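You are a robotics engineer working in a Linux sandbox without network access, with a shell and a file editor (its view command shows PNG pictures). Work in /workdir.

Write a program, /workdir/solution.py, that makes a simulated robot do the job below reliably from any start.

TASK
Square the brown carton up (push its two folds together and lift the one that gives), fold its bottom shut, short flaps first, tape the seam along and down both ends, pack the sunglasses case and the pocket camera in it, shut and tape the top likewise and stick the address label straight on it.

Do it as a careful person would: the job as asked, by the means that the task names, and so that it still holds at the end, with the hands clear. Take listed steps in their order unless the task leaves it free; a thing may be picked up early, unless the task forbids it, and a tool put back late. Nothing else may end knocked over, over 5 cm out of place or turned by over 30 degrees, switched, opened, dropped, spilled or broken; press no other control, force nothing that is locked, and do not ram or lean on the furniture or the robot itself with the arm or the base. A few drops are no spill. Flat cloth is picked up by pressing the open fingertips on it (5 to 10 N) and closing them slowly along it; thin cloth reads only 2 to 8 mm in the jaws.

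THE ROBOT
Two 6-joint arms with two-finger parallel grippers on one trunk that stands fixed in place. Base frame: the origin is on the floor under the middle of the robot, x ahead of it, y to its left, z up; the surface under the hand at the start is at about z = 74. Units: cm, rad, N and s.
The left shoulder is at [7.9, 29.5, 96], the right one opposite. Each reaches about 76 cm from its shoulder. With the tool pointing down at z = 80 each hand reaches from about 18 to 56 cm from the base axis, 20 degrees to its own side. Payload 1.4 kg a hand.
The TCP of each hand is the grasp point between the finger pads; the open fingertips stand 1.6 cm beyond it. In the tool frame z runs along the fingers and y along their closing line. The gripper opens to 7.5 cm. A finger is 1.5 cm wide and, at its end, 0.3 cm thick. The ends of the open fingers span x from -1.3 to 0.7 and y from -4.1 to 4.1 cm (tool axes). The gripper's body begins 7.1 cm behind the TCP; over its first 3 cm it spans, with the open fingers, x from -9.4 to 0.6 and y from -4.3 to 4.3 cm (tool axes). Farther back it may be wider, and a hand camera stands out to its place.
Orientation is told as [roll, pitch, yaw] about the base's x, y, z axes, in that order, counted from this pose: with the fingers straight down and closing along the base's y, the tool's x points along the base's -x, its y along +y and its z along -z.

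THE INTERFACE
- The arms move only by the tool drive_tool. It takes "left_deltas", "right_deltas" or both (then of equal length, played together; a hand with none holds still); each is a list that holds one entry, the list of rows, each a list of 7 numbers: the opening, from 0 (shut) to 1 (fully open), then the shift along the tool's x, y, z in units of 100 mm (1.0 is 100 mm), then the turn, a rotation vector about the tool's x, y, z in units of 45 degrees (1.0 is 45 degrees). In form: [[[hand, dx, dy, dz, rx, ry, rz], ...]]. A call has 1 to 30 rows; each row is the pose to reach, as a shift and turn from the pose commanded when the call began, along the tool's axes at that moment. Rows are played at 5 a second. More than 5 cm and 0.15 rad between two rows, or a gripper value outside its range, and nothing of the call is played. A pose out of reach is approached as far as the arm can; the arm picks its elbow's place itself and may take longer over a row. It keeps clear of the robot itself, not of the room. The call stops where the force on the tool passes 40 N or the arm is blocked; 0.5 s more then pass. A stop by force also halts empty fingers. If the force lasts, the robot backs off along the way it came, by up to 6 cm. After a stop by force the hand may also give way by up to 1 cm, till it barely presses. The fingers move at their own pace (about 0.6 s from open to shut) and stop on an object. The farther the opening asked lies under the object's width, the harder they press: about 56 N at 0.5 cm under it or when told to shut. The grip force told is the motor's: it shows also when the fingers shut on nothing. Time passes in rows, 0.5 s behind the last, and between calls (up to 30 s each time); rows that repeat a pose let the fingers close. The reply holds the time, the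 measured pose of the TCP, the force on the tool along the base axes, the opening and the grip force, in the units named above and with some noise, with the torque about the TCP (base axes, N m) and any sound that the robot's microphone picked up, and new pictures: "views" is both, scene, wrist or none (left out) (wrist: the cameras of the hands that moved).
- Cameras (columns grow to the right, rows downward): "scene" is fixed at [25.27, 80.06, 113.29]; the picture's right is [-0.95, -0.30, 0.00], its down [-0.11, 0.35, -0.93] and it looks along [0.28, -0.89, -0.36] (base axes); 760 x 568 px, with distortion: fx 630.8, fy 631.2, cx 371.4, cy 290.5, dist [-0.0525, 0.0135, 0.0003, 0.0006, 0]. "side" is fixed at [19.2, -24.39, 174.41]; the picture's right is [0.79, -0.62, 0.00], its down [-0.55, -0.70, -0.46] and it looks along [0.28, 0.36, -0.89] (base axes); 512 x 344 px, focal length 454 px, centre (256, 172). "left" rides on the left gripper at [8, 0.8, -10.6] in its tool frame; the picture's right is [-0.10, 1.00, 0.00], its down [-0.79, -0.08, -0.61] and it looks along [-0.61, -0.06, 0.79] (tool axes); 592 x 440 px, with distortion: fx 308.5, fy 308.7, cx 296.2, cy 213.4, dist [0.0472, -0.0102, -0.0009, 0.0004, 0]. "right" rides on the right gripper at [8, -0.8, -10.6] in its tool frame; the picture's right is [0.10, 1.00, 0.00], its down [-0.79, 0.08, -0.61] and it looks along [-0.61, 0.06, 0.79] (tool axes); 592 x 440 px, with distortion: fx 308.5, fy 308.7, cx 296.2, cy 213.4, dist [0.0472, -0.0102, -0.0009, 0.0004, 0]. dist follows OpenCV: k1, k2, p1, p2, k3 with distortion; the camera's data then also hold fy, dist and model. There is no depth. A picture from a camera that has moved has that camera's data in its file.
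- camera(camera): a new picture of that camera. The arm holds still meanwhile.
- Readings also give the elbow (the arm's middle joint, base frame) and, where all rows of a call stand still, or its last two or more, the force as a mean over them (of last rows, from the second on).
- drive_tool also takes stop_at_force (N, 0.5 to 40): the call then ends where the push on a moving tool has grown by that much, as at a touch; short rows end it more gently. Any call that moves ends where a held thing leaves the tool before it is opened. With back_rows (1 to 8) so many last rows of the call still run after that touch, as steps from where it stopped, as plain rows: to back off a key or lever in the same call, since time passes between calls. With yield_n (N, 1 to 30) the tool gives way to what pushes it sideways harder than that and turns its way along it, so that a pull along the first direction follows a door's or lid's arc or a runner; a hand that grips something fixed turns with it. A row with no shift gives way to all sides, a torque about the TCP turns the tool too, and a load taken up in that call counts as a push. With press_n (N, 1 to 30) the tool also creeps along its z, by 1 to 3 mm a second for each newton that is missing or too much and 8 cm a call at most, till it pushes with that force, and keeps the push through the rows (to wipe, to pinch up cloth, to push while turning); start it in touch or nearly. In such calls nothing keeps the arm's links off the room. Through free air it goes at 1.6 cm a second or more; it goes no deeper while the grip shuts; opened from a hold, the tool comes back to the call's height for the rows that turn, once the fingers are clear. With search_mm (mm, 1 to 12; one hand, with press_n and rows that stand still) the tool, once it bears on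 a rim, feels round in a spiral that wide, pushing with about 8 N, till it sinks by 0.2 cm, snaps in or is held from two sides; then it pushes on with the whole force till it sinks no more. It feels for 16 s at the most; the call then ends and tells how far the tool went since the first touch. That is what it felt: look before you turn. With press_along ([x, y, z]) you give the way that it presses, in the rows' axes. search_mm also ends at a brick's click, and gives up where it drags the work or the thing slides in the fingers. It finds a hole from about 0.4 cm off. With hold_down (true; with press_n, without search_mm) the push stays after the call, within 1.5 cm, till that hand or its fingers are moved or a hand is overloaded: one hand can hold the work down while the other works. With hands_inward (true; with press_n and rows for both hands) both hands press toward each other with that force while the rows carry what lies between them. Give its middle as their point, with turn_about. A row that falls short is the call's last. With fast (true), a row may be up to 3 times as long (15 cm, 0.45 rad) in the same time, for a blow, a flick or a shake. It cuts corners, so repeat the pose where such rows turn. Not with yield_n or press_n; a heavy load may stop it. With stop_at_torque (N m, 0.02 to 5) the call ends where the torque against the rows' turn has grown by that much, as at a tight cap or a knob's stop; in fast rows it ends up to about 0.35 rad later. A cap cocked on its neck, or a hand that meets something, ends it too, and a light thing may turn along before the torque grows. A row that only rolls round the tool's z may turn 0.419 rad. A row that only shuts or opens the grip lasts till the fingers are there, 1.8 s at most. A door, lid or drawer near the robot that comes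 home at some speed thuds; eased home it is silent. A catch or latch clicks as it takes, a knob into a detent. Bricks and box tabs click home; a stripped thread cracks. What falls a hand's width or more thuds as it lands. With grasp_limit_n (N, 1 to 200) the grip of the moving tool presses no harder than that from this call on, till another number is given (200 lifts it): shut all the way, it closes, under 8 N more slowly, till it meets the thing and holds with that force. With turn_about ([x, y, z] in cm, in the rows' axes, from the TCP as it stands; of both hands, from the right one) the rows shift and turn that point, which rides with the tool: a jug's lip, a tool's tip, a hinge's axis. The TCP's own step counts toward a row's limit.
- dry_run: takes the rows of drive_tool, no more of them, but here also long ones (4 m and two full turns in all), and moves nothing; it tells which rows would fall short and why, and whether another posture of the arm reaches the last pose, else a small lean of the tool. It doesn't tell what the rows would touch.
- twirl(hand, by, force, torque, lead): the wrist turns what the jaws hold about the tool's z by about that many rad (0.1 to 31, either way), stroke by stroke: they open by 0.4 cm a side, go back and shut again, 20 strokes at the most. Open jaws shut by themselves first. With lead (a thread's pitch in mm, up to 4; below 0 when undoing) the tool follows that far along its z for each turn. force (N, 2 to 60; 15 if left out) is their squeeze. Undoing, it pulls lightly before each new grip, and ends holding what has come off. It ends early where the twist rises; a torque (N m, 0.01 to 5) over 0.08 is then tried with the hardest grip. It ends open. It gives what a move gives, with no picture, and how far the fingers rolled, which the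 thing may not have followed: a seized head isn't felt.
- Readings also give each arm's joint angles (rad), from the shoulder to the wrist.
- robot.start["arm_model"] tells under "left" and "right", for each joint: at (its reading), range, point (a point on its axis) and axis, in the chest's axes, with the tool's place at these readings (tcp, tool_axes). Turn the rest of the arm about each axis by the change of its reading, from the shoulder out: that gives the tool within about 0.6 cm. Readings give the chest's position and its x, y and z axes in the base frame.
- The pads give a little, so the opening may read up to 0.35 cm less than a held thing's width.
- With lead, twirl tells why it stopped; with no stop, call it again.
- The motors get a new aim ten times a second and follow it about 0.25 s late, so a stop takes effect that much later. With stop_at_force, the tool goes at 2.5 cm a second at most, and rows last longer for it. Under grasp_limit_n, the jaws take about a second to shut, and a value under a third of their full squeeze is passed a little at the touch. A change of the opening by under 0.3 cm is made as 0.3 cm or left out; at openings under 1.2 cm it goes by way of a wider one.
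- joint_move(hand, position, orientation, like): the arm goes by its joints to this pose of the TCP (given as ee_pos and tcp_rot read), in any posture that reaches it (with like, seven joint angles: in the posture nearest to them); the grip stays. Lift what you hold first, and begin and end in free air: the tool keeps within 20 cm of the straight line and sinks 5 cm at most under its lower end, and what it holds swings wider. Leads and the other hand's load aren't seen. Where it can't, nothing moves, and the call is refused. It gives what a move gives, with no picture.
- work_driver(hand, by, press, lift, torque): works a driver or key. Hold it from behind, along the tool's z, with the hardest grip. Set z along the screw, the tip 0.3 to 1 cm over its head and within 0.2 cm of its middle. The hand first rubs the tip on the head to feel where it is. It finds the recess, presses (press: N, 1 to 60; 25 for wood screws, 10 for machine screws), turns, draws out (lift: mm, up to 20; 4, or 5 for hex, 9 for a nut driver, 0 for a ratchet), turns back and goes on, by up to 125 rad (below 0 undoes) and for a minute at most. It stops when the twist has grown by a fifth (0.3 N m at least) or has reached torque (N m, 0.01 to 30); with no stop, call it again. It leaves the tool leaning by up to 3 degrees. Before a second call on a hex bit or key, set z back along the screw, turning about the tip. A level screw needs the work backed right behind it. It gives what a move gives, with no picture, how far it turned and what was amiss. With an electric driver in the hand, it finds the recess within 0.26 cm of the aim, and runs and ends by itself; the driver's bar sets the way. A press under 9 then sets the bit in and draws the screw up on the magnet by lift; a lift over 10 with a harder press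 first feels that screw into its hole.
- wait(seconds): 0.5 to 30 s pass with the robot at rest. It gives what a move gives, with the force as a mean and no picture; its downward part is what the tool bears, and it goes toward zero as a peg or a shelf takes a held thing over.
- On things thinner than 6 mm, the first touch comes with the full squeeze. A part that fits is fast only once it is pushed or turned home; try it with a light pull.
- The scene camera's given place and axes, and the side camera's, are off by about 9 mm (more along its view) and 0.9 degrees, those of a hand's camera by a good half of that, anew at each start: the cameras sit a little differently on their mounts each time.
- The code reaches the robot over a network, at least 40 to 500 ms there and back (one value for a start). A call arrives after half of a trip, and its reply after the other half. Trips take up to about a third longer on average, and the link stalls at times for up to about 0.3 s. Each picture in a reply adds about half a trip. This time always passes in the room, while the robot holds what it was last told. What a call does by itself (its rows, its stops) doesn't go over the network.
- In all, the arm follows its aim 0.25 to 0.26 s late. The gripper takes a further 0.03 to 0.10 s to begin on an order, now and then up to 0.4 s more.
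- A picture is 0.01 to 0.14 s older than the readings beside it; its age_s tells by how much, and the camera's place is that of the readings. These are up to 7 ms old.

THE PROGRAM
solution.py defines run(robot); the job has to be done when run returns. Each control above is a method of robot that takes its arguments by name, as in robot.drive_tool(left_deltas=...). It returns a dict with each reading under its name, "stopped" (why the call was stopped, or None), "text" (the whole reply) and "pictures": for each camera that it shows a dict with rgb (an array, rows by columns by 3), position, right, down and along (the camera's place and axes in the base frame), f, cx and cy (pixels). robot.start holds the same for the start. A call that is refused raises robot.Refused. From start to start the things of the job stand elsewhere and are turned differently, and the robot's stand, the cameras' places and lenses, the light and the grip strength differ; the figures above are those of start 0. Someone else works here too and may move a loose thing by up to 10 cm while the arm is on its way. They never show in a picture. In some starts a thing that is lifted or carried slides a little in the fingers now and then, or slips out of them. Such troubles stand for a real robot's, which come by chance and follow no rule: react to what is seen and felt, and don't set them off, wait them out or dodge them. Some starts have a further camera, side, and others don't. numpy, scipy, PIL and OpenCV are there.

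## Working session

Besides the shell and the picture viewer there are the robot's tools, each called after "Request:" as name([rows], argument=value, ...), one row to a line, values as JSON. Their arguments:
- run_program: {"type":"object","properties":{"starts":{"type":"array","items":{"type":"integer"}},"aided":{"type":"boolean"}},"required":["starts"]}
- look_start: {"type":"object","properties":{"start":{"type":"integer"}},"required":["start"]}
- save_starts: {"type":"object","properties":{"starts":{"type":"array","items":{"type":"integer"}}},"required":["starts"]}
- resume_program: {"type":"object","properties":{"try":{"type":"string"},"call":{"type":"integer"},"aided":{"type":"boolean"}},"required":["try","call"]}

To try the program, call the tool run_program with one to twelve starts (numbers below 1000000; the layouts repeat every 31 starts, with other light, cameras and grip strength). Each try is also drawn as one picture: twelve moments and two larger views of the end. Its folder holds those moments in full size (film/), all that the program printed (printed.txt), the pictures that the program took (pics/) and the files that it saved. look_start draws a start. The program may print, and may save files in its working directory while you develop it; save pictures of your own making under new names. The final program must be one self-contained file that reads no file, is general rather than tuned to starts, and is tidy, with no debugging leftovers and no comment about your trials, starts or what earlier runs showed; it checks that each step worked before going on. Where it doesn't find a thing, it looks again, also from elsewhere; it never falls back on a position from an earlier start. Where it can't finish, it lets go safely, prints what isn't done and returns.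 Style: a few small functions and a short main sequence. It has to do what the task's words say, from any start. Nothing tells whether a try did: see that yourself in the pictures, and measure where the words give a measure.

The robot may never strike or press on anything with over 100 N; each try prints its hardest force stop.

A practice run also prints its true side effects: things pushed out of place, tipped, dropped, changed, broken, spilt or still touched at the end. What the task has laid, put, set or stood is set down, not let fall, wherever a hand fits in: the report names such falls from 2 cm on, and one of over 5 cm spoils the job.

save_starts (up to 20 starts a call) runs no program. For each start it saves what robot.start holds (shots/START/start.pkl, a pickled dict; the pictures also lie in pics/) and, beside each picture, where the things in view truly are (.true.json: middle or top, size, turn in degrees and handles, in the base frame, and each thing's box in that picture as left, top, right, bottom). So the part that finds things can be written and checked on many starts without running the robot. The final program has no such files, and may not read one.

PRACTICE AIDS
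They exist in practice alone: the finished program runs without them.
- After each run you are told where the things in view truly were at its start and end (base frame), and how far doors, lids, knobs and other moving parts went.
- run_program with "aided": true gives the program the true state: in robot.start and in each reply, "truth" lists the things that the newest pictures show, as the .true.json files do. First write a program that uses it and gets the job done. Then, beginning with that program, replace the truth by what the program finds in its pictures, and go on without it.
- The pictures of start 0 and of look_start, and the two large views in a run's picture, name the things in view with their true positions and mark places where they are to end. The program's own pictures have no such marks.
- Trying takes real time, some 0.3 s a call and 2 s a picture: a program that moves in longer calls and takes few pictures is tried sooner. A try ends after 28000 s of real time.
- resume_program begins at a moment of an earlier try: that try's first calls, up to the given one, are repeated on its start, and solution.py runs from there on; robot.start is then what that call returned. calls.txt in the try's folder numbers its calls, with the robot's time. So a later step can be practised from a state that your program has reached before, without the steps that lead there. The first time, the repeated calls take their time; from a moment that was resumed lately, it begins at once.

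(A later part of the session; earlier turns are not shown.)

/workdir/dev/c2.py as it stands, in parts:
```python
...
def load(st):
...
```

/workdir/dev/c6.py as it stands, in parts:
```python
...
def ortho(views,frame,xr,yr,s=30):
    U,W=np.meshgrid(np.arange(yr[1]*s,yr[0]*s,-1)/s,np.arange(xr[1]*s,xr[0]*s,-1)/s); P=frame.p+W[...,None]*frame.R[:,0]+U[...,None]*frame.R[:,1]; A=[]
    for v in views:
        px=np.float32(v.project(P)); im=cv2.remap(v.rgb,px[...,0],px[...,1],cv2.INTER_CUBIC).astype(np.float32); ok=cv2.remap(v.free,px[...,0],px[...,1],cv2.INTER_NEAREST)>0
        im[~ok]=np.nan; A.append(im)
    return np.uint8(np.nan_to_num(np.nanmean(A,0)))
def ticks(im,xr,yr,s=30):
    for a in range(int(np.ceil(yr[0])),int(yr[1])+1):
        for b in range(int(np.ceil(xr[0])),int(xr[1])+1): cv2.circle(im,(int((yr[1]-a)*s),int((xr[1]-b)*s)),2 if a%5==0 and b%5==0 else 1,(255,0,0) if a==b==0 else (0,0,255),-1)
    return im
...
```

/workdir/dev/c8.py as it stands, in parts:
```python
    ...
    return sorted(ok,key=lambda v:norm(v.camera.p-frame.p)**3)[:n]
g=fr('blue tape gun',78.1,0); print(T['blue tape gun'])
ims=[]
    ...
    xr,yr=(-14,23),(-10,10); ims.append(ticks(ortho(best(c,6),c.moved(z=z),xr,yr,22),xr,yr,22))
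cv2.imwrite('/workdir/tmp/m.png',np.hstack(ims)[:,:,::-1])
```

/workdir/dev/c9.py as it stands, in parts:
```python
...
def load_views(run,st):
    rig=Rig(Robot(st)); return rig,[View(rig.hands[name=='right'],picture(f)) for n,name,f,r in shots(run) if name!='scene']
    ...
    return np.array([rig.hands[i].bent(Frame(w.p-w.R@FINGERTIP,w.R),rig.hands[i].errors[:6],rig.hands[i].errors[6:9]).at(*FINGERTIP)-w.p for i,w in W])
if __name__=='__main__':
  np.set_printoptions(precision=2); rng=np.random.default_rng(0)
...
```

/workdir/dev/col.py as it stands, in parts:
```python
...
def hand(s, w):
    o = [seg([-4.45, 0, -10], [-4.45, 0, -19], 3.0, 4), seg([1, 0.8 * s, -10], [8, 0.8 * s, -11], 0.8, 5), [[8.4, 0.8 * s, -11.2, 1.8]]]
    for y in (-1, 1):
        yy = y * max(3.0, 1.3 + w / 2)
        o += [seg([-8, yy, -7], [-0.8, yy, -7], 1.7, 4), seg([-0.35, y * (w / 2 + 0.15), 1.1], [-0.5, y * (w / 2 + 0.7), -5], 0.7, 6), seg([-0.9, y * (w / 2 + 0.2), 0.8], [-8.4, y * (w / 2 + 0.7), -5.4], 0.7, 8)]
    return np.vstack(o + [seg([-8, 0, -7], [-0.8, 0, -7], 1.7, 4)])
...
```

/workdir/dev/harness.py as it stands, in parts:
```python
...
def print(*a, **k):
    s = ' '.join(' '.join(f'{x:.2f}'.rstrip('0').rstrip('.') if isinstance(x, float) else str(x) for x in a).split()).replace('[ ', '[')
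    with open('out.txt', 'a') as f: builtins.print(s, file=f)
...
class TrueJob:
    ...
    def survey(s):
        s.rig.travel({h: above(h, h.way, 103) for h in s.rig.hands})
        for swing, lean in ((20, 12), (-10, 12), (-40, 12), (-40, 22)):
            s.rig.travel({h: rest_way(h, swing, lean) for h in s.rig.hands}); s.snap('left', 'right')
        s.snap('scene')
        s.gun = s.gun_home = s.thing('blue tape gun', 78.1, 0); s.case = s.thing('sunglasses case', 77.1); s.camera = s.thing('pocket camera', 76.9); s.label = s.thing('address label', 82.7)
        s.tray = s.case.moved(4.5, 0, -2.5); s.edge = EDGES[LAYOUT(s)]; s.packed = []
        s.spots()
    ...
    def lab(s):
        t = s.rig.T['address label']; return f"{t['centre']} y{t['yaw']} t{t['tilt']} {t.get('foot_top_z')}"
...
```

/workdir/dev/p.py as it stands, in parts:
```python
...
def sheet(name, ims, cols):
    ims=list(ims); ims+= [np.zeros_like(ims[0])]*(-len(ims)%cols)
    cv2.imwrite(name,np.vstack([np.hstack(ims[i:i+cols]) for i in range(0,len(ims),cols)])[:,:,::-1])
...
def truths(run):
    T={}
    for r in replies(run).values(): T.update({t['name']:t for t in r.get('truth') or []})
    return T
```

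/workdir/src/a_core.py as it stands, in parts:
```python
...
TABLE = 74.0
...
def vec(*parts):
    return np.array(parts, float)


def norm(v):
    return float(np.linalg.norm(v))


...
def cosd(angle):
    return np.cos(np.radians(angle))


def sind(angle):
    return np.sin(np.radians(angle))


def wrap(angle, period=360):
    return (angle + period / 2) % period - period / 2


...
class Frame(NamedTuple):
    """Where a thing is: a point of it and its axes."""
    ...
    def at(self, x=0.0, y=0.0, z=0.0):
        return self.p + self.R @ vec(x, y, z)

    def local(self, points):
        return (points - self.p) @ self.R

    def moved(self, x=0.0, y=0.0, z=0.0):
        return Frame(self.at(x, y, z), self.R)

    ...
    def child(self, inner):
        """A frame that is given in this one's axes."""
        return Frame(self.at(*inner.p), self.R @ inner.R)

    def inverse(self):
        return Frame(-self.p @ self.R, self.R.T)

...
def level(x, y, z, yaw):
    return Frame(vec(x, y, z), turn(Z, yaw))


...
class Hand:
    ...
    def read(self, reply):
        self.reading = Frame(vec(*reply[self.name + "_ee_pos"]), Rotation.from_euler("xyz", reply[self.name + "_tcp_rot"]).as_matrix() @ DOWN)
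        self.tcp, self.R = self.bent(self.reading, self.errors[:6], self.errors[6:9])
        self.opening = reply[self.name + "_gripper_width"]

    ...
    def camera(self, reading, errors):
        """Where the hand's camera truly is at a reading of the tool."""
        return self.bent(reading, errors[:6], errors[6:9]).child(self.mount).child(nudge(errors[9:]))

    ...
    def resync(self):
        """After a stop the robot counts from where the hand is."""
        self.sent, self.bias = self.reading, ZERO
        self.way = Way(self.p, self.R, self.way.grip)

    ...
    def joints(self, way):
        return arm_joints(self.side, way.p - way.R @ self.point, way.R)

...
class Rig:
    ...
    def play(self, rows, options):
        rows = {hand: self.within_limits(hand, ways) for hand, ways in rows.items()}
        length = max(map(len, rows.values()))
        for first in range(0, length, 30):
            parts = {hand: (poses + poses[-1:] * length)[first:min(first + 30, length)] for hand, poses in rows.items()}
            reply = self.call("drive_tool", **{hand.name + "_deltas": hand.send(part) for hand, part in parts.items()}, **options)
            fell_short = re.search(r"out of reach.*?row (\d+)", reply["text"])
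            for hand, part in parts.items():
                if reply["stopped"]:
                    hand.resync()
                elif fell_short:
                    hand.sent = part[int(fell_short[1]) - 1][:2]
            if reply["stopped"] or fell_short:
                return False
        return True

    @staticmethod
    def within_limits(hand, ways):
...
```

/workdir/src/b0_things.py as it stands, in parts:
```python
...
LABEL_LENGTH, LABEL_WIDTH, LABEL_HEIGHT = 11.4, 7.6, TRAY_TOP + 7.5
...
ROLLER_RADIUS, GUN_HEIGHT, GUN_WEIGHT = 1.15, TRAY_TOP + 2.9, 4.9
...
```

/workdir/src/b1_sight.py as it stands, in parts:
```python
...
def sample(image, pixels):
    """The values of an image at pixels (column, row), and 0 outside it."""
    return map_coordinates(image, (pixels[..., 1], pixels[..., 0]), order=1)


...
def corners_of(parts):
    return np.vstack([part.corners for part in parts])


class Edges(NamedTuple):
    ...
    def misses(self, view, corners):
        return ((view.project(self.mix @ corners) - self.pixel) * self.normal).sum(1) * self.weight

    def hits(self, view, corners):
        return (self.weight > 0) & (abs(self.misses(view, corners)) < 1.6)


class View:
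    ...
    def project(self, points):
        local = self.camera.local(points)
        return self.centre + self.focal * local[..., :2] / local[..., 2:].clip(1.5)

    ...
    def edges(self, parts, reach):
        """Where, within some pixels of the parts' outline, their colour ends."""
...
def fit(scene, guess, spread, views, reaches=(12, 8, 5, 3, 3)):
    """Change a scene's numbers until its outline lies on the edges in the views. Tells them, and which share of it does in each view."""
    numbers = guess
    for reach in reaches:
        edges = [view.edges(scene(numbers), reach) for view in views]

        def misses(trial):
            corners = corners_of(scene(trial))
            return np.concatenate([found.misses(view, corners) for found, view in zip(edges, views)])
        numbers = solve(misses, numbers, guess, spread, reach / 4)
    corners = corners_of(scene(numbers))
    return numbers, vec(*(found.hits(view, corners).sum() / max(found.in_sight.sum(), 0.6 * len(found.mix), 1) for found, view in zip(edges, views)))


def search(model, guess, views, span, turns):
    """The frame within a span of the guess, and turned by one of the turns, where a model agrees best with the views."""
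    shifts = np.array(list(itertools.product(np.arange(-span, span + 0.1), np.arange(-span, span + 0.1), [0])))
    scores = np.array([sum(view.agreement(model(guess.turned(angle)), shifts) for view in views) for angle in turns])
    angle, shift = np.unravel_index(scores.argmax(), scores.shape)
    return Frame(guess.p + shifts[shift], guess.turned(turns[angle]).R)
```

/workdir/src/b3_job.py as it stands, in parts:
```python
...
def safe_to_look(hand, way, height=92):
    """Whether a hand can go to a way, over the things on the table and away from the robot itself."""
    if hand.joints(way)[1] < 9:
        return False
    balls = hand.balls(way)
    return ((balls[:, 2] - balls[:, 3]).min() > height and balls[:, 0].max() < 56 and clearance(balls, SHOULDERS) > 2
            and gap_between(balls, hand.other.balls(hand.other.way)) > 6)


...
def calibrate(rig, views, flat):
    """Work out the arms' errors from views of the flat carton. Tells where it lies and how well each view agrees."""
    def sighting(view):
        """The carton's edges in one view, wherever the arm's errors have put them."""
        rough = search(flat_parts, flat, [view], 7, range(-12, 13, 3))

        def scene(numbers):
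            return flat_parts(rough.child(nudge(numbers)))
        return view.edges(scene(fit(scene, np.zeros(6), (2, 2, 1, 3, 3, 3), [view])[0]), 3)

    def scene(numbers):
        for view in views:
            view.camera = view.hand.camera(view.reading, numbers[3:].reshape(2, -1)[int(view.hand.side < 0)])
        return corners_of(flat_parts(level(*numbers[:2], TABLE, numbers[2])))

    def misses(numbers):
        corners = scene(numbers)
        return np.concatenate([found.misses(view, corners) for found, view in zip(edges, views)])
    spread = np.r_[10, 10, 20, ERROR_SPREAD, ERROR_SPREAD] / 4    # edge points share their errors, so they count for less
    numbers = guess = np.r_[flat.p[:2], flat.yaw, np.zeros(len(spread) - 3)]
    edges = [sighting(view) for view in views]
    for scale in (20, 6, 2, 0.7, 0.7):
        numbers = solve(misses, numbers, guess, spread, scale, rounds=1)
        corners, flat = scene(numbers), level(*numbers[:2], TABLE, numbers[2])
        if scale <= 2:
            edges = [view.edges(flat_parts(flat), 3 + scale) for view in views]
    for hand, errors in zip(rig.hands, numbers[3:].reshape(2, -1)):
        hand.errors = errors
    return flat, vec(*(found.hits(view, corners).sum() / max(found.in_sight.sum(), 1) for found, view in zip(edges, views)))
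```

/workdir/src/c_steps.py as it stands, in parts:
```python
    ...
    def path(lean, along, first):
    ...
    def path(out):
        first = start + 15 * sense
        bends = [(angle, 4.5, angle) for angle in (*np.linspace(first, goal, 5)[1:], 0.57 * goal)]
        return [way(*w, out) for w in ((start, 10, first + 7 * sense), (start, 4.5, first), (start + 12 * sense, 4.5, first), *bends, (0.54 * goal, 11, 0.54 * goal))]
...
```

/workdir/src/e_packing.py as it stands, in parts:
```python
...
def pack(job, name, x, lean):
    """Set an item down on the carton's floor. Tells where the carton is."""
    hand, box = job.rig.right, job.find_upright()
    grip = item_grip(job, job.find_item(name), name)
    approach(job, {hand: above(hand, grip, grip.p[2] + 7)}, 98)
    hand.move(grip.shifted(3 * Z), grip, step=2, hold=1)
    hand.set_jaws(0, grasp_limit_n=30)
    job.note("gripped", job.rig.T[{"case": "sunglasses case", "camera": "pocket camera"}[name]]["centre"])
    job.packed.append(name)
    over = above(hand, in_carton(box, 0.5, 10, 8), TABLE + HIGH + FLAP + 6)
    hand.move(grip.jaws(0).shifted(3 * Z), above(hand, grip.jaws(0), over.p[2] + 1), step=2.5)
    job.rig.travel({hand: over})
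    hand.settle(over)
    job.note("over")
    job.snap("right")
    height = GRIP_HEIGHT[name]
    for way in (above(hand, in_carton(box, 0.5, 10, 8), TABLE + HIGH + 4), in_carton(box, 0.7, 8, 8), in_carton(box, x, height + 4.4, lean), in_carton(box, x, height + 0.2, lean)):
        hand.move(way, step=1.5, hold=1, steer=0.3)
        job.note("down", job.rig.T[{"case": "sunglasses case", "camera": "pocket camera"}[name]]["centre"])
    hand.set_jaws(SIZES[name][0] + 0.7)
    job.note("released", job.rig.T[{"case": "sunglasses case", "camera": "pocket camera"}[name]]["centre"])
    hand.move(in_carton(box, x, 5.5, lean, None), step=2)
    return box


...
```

```bash
cd /workdir; python3 - <<'E'
s=open('src/a_core.py').read()
s=s.replace('''                if reply["stopped"]:
                    hand.resync()
                elif fell_short:
                    hand.sent = part[int(fell_short[1]) - 1][:2]
''','''                if reply["stopped"] or fell_short:
                    hand.resync()
                if fell_short and not reply["stopped"]:
                    hand.sent = part[int(fell_short[1]) - 1][:2]
''')
open('src/a_core.py','w').write(s)
s=open('src/b1_sight.py').read()
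s=s.replace("found.hits(view, corners).sum() / max(found.in_sight.sum(), 0.6 * len(found.mix), 1) for","found.agreeing(view, corners) for")
s=s.replace('''    def hits(self, view, corners):
        return (self.weight > 0) & (abs(self.misses(view, corners)) < 1.6)
''','''    def agreeing(self, view, corners):
        """Which share of the outline lies on the edges, if enough of it is in sight."""
        hits = (self.weight > 0) & (abs(self.misses(view, corners)) < 1.6)
        return hits @ self.in_sight / max(self.in_sight.sum(), 0.6 * len(hits), 1)
''')
s+='''

def locate(model, guess, views, span, turns, shape=(), slack=()):
    """Where a thing stands level near a guess, its shape's numbers, and how much of its outline the best view shows there."""
    def place(numbers):
        return level(*numbers[:2], guess.p[2], numbers[2])
    rough = search(lambda frame: model(frame, *shape), guess, views, span, turns)
    numbers, shares = fit(lambda numbers: model(place(numbers), *numbers[3:]), np.r_[rough.p[:2], rough.yaw, shape], np.r_[1, 1, 3, slack], views)
    return place(numbers), numbers[3:], shares.max()
'''
open('src/b1_sight.py','w').write(s)
s=open('src/b3_job.py').read()
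s=s.replace("found.hits(view, corners).sum() / max(found.in_sight.sum(), 1) for","found.agreeing(view, corners) for")
s=s.replace("if hand.joints(way)[1] < 9:\n        return False","q, margin = hand.joints(way)\n    if margin < 9 or q[2] > 116:\n        return False")
open('src/b3_job.py','w').write(s)
E
cat > dev/f1.py <<'E'
from c9 import *
import functools
def calibrated(run,st,n0=2,n=18):
    rig,V=load_views(run,st); T=truths(run); S=col.scene(st%31); cache=run+'/errors.pkl'
    if os.path.exists(cache): E,fp=pickle.load(open(cache,'rb')); flat=Frame(*fp)
    else:
        flat,q=calibrate(rig,V[n0:n0+n],level(*S['c'][:2],TABLE,S['yaw'])); E=[h.errors for h in rig.hands]; pickle.dump((E,tuple(flat)),open(cache,'wb'))
    for h,e in zip(rig.hands,E): h.errors=e
    for v in V: v.camera=v.hand.camera(v.reading,v.hand.errors)
    G=flat.child(level(*S['c'][:2],TABLE,S['yaw']).inverse()); G=Frame(flat.p-vec(*S['c'][:2],TABLE),np.eye(3))
    return rig,V,{**S['T'],**T},G
def tf(T,G,k,z,t=90): return G.child(level(*T[k]['centre'][:2],z,T[k]['yaw']+t))
if __name__=='__main__':
    ims=[]
    for st in (0,8,10,14,29):
        rig,V,T,G=calibrated(f'/workdir/runs/060_start{st}',st); A=V[20:-2]; print('==',st,G.p)
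        case=tf(T,G,'sunglasses case',77.1)
        things={'gun':(gun_parts,tf(T,G,'blue tape gun',GUN_HEIGHT,0),1),'case':(functools.partial(item_parts,'case'),case,-1),'camera':(functools.partial(item_parts,'camera'),tf(T,G,'pocket camera',76.9),-1),
                'label':(label_parts,tf(T,G,'address label',LABEL_HEIGHT),-1),'tray':(tray_parts,case.moved(4.5,0,-2.5),-1)}
        for name,(model,true,side) in things.items():
            o=[]
            for v in [v for v in A if v.hand.side==side]:
                f,_,q=locate(model,true.moved(3,-2),[v],10,range(-30,31,10)); o.append(f'{true.local(f.p)[:2]}{wrap(f.yaw-true.yaw):.0f} q{q*100:.0f}')
            print(f'{name:7}',' | '.join(o))
        for side in (1,-1):
            v=[v for v in A if v.hand.side==side][0]; im=v.rgb.copy()
            for name,(model,true,s) in things.items():
                if s==side:
                    f=locate(model,true,[v],1,[0])[0]; P=model(f); E=v.edges(P,3)
                    for p,w,q in zip(v.project(E.mix@corners_of(P)),E.weight,E.pixel):
                        cv2.circle(im,tuple(np.int32(p*16).tolist()),16,(0,255,0) if w>0 else (255,0,0),-1,cv2.LINE_AA,4)
            ims.append(im[:260])
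    sheet('/workdir/tmp/m.png',ims[:9],3)
E
cd dev; time python3 f1.py
```

```text
== 0 [-0.1  0.2  0. ]
gun     [0.1 0.3]1 q55 | [0.2 0.1]0 q59 | [0.1 0. ]0 q69
case    [-0.8 -0.6]-13 q40 | [-1.7 -0.1]1 q26 | [ 0.3 -0.2]2 q50
camera  [ -4.1 -10.7]-30 q0 | [ 2.2 -0.4]1 q0 | [-1.5 -0.8]-2 q41
label   [3.  1.9]1 q50 | [ 5.3 -9.3]-3 q42 | [0.2 1.8]5 q52
tray    [ 0.3 -0.3]1 q54 | [0.3 0. ]1 q78 | [ 0.2 -0.1]1 q47
== 8 [1.3 0.5 0. ]
gun     [-0.1  0.2]0 q61 | [-0.1  0.3]1 q63 | [-0.2  0. ]0 q71
case    [-0.9 -0.2]1 q79 | [-0.8 -0.5]1 q79 | [-0.7 -0.4]-0 q100
camera  [-0.9 -0.8]1 q55 | [ 0.5 -0.7]1 q88 | [-0.7 -1. ]0 q60
label   [ -1.4 -11.6]13 q30 | [ -7.3 -10.5]-1 q39 | [-1.1 -2.1]-6 q41
tray    [-0.7 -0.2]1 q56 | [-7.  -0.2]1 q41 | [-0.6 -0.4]1 q54
== 10 [-0.3 -0.5  0. ]
gun     [0.2 0.2]0 q58 | [0.2 0.2]0 q62 | [0.  0.1]0 q61
case    [ 0.1 -1. ]4 q60 | [ 0.3 -0.9]-0 q87 | [ 0.4 -0.8]2 q70
camera  [ 0.8 -1.4]2 q65 | [ 0.6 -1.3]2 q64 | [ 1.1 -1.9]0 q59
label   [ 2.8 -3. ]0 q48 | [2.7 1.1]-0 q40 | [ 0.3 -3. ]2 q37
tray    [ 0.6 -0.8]1 q47 | [ 0.4 -0.8]1 q52 | [ 0.3 -0.7]0 q47
== 14 [-0.3 -0.   0. ]
gun     [-0.3  0.1]-1 q49 | [-0.3  0. ]-1 q54 | [-0.4 -0. ]-1 q53
case    [-0.2 -0.1]1 q90 | [-0.2 -0.3]1 q93 | [-0.2 -0.2]-0 q94
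camera  [ 0.2 -0.5]11 q47 | [ 1.2 -0.4]0 q81 | [-0.2 -0.5]-1 q62
label   [12.9  1. ]-28 q22 | [ 15.  -11.2]3 q50 | [-6.7 -0.6]-2 q40
tray    [-0.2 -0.1]1 q67 | [-4.1 -0.3]0 q60 | [-0.2 -0.2]0 q72
== 29 [-0.2 -0.5  0. ]
gun     [0. 0.]-1 q56 | [ 0.1 -0. ]-1 q36 | [ 0.1 -0.1]-0 q55
case    [-1.3  0.2]-0 q57 | [-1.2  0.2]-0 q43 | [-1.2 -0.5]-1 q72
camera  [13.5  0.5]0 q31 | [12.7  1.1]-0 q34 | [-0.2  7.7]21 q0
label   [-1.4 -0.1]-1 q92 | [-1.1  0. ]-0 q94 | [-1.3 -0.4]-1 q92
tray    [-4.7  0.1]-0 q20 | [-1.8 -0.1]-1 q26 | [14.2 -0.3]-1 q31
real	0m20.167s
user	0m22.500s
sys	0m0.596s
```

View /workdir/tmp/m.png

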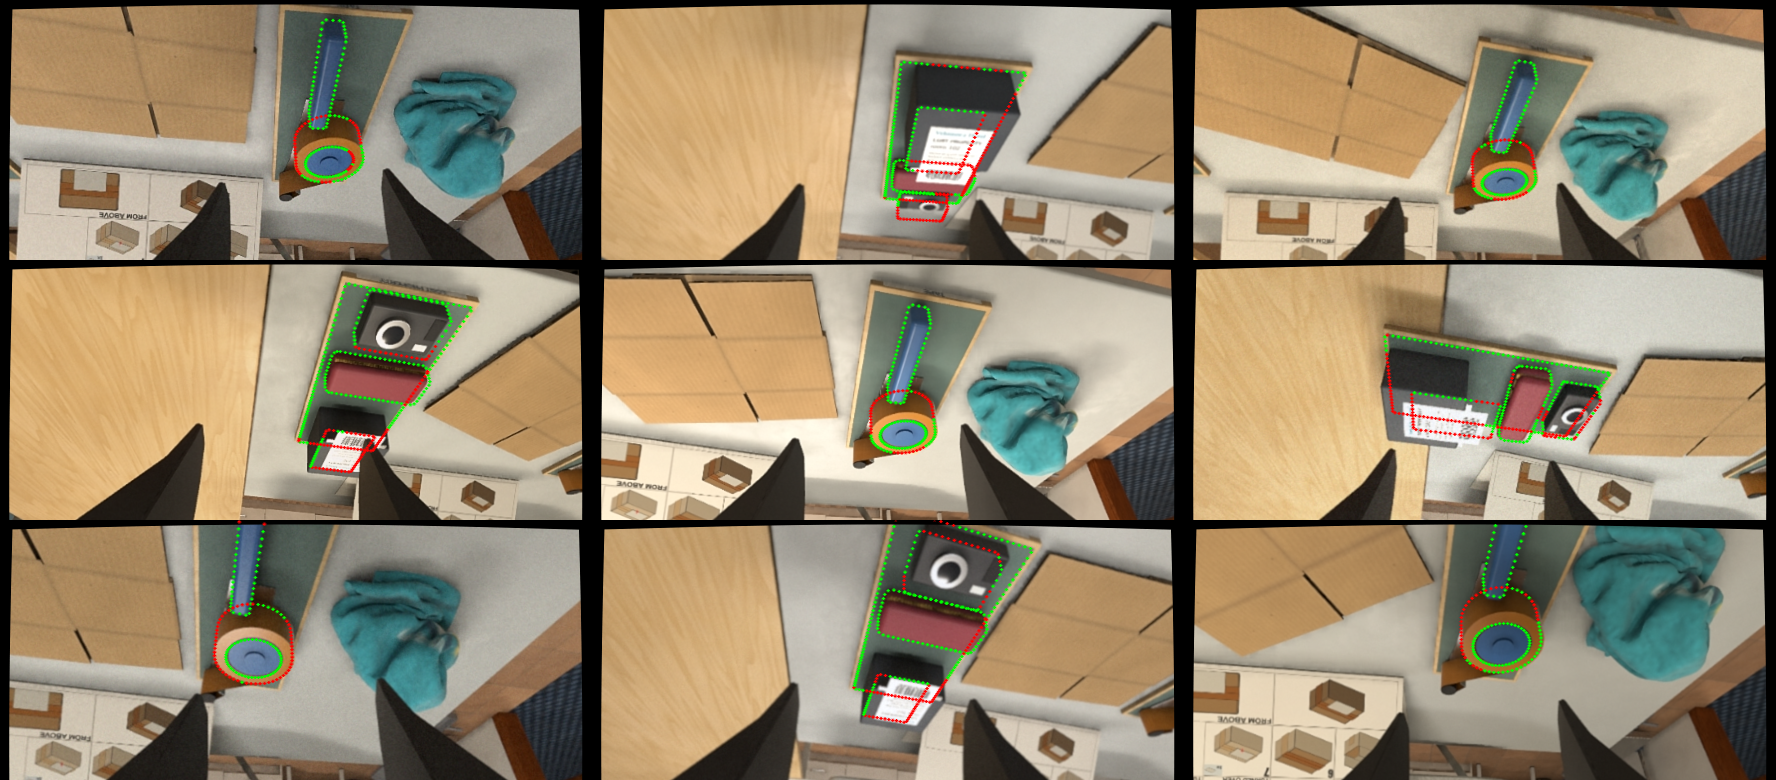

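```bash
cd /workdir/dev; cat > f2.py <<'E'
from f1 import *
np.set_printoptions(precision=2)
import collections
S=collections.defaultdict(list)
def gauge(rig,V,T,G):
    """rigid gauge from the case and the carton"""
    return G
for st,run,n0,n in [(s,f'/workdir/runs/060_start{s}',2,18) for s in (0,8,10,14,29)]+[(s,f'/workdir/runs/059_start{s}',8,52) for s in (15,26)]:
    rig,V,T,G=calibrated(run,st,n0,n)
    case=tf(T,G,'sunglasses case',77.1); gun=tf(T,G,'blue tape gun',GUN_HEIGHT,0); cam=tf(T,G,'pocket camera',76.9); lab=tf(T,G,'address label',LABEL_HEIGHT); C=col.scene(st); flat=G.child(level(*C['c'][:2],75.1,C['yaw']))
    P={'card':[flat.at(a,b) for a in(-8,0,8) for b in (-18,-10,4)],'rolltop':[gun.at(4.1+4.55*cosd(a),1+4.55*sind(a),2.4) for a in range(0,360,30)],'rollside':[gun.at(4.1+5.25*cosd(a),1+5.25*sind(a),0.8) for a in (150,165,-120)],
       'blue':[gun.at(x,-1.7,1.6) for x in(-13,-9,-6)]+[gun.at(4.1,3.2,2.4)],'green':[gun.at(x,y,-2.9) for x in(-13,-8) for y in (3.5,)]+[gun.at(-13,-5.3,-2.9)],'red':[case.at(0,y,1.9) for y in(-4,0,4)],
       'cam':[cam.at(x,3.5*s,1.7) for x in (-1.5,) for s in (1,)]+[cam.at(0,-4,1.7)],'feeder':[lab.at(7.2,y) for y in(-3,0,3)],'label':[lab.at(x,y) for x in (-3,0,3,5) for y in (-2.5,0,2.5)]}
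    for k,pts in P.items():
        for v in V:
            px=v.project(np.array(pts)); ok=sample(v.clear,px)>0.99
            if ok.all() and norm(v.camera.p-pts[0])<60:
                val=np.c_[sample(v.shade[...,0],px),sample(v.shade[...,1],px),sample(v.light,px)]
                S[k].append(val[np.argsort(val[:,2])[int(len(val)*(0.7 if k=='label' else 0.5))]])
for k,a in S.items(): a=np.array(a); print(f'{k:8}',len(a),*[np.percentile(a[:,j],(5,25,50,75,95)) for j in range(3)])
E
python3 f2.py
```

```text
card     91 [0.18 0.19 0.2  0.21 0.21] [-0.33 -0.32 -0.32 -0.3  -0.29] [-0.3  -0.23 -0.18 -0.14 -0.09]
rolltop  36 [0.26 0.34 0.39 0.42 0.44] [-0.9  -0.83 -0.73 -0.54 -0.26] [-0.62 -0.5  -0.36 -0.28 -0.12]
rollside 55 [0.26 0.36 0.4  0.42 0.45] [-0.84 -0.76 -0.72 -0.62 -0.4 ] [-1.2  -1.05 -0.94 -0.86 -0.58]
blue     29 [-0.48 -0.44 -0.38 -0.26 -0.14] [0.23 0.31 0.38 0.41 0.45] [-0.59 -0.53 -0.4  -0.33 -0.17]
green    31 [-0.46 -0.35 -0.17 -0.16 -0.15] [-0.04 -0.03 -0.02  0.35  0.41] [-1.25 -0.65 -0.52 -0.44 -0.38]
red      27 [0.53 0.59 0.62 0.69 0.78] [0.08 0.09 0.1  0.12 0.17] [-1.01 -0.95 -0.76 -0.67 -0.61]
feeder   25 [-0.07 -0.03 -0.02 -0.01  0.01] [-0.    0.03  0.06  0.07  0.09] [-0.66 -0.58 -0.53 -0.41  0.01]
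label    31 [-0.06 -0.03 -0.03 -0.02  0.01] [0.01 0.05 0.06 0.07 0.1 ] [0.2  0.26 0.3  0.34 0.4 ]
cam      44 [-0.1  -0.01  0.01  0.03  0.16] [-0.25 -0.08 -0.    0.03  0.05] [-1.05 -0.78 -0.59 -0.23  0.08]
```

```bash
cd /workdir/dev; cat > f3.py <<'E'
from f1 import *
from c6 import ortho, ticks
ims=[]
for st in (8,14,29,10):
    rig,V,T,G=calibrated(f'/workdir/runs/060_start{st}',st); cam=tf(T,G,'pocket camera',76.9); lab=tf(T,G,'address label',LABEL_HEIGHT)
    for v in V: v.free=np.uint8(v.clear)
    for F,xr,yr,s in ((cam.moved(z=1.2),(-6,6),(-7,7),24),(lab,(-8,10),(-7.5,7.5),16)):
        ok=[v for v in V if sample(v.clear,v.project(np.array([F.at(a,b) for a in(-3,3) for b in(-4,4)]))).min()>.9] or V[-3:]
        v=min(ok,key=lambda v:norm(v.camera.p-F.p)); im=ticks(ortho([v],F,xr,yr,s),xr,yr,s); cv2.putText(im,str(F.local(v.camera.p).round()),(3,14),0,.45,(255,255,0)); ims.append(im)
cv2.imwrite('/workdir/tmp/m.png',np.vstack([np.hstack(ims[:4]),np.hstack(ims[4:])])[:,:,::-1])
E
python3 f3.py 2>&1 | grep -v -i "warn\|nanmean"; echo ok
```

```text
ok
```

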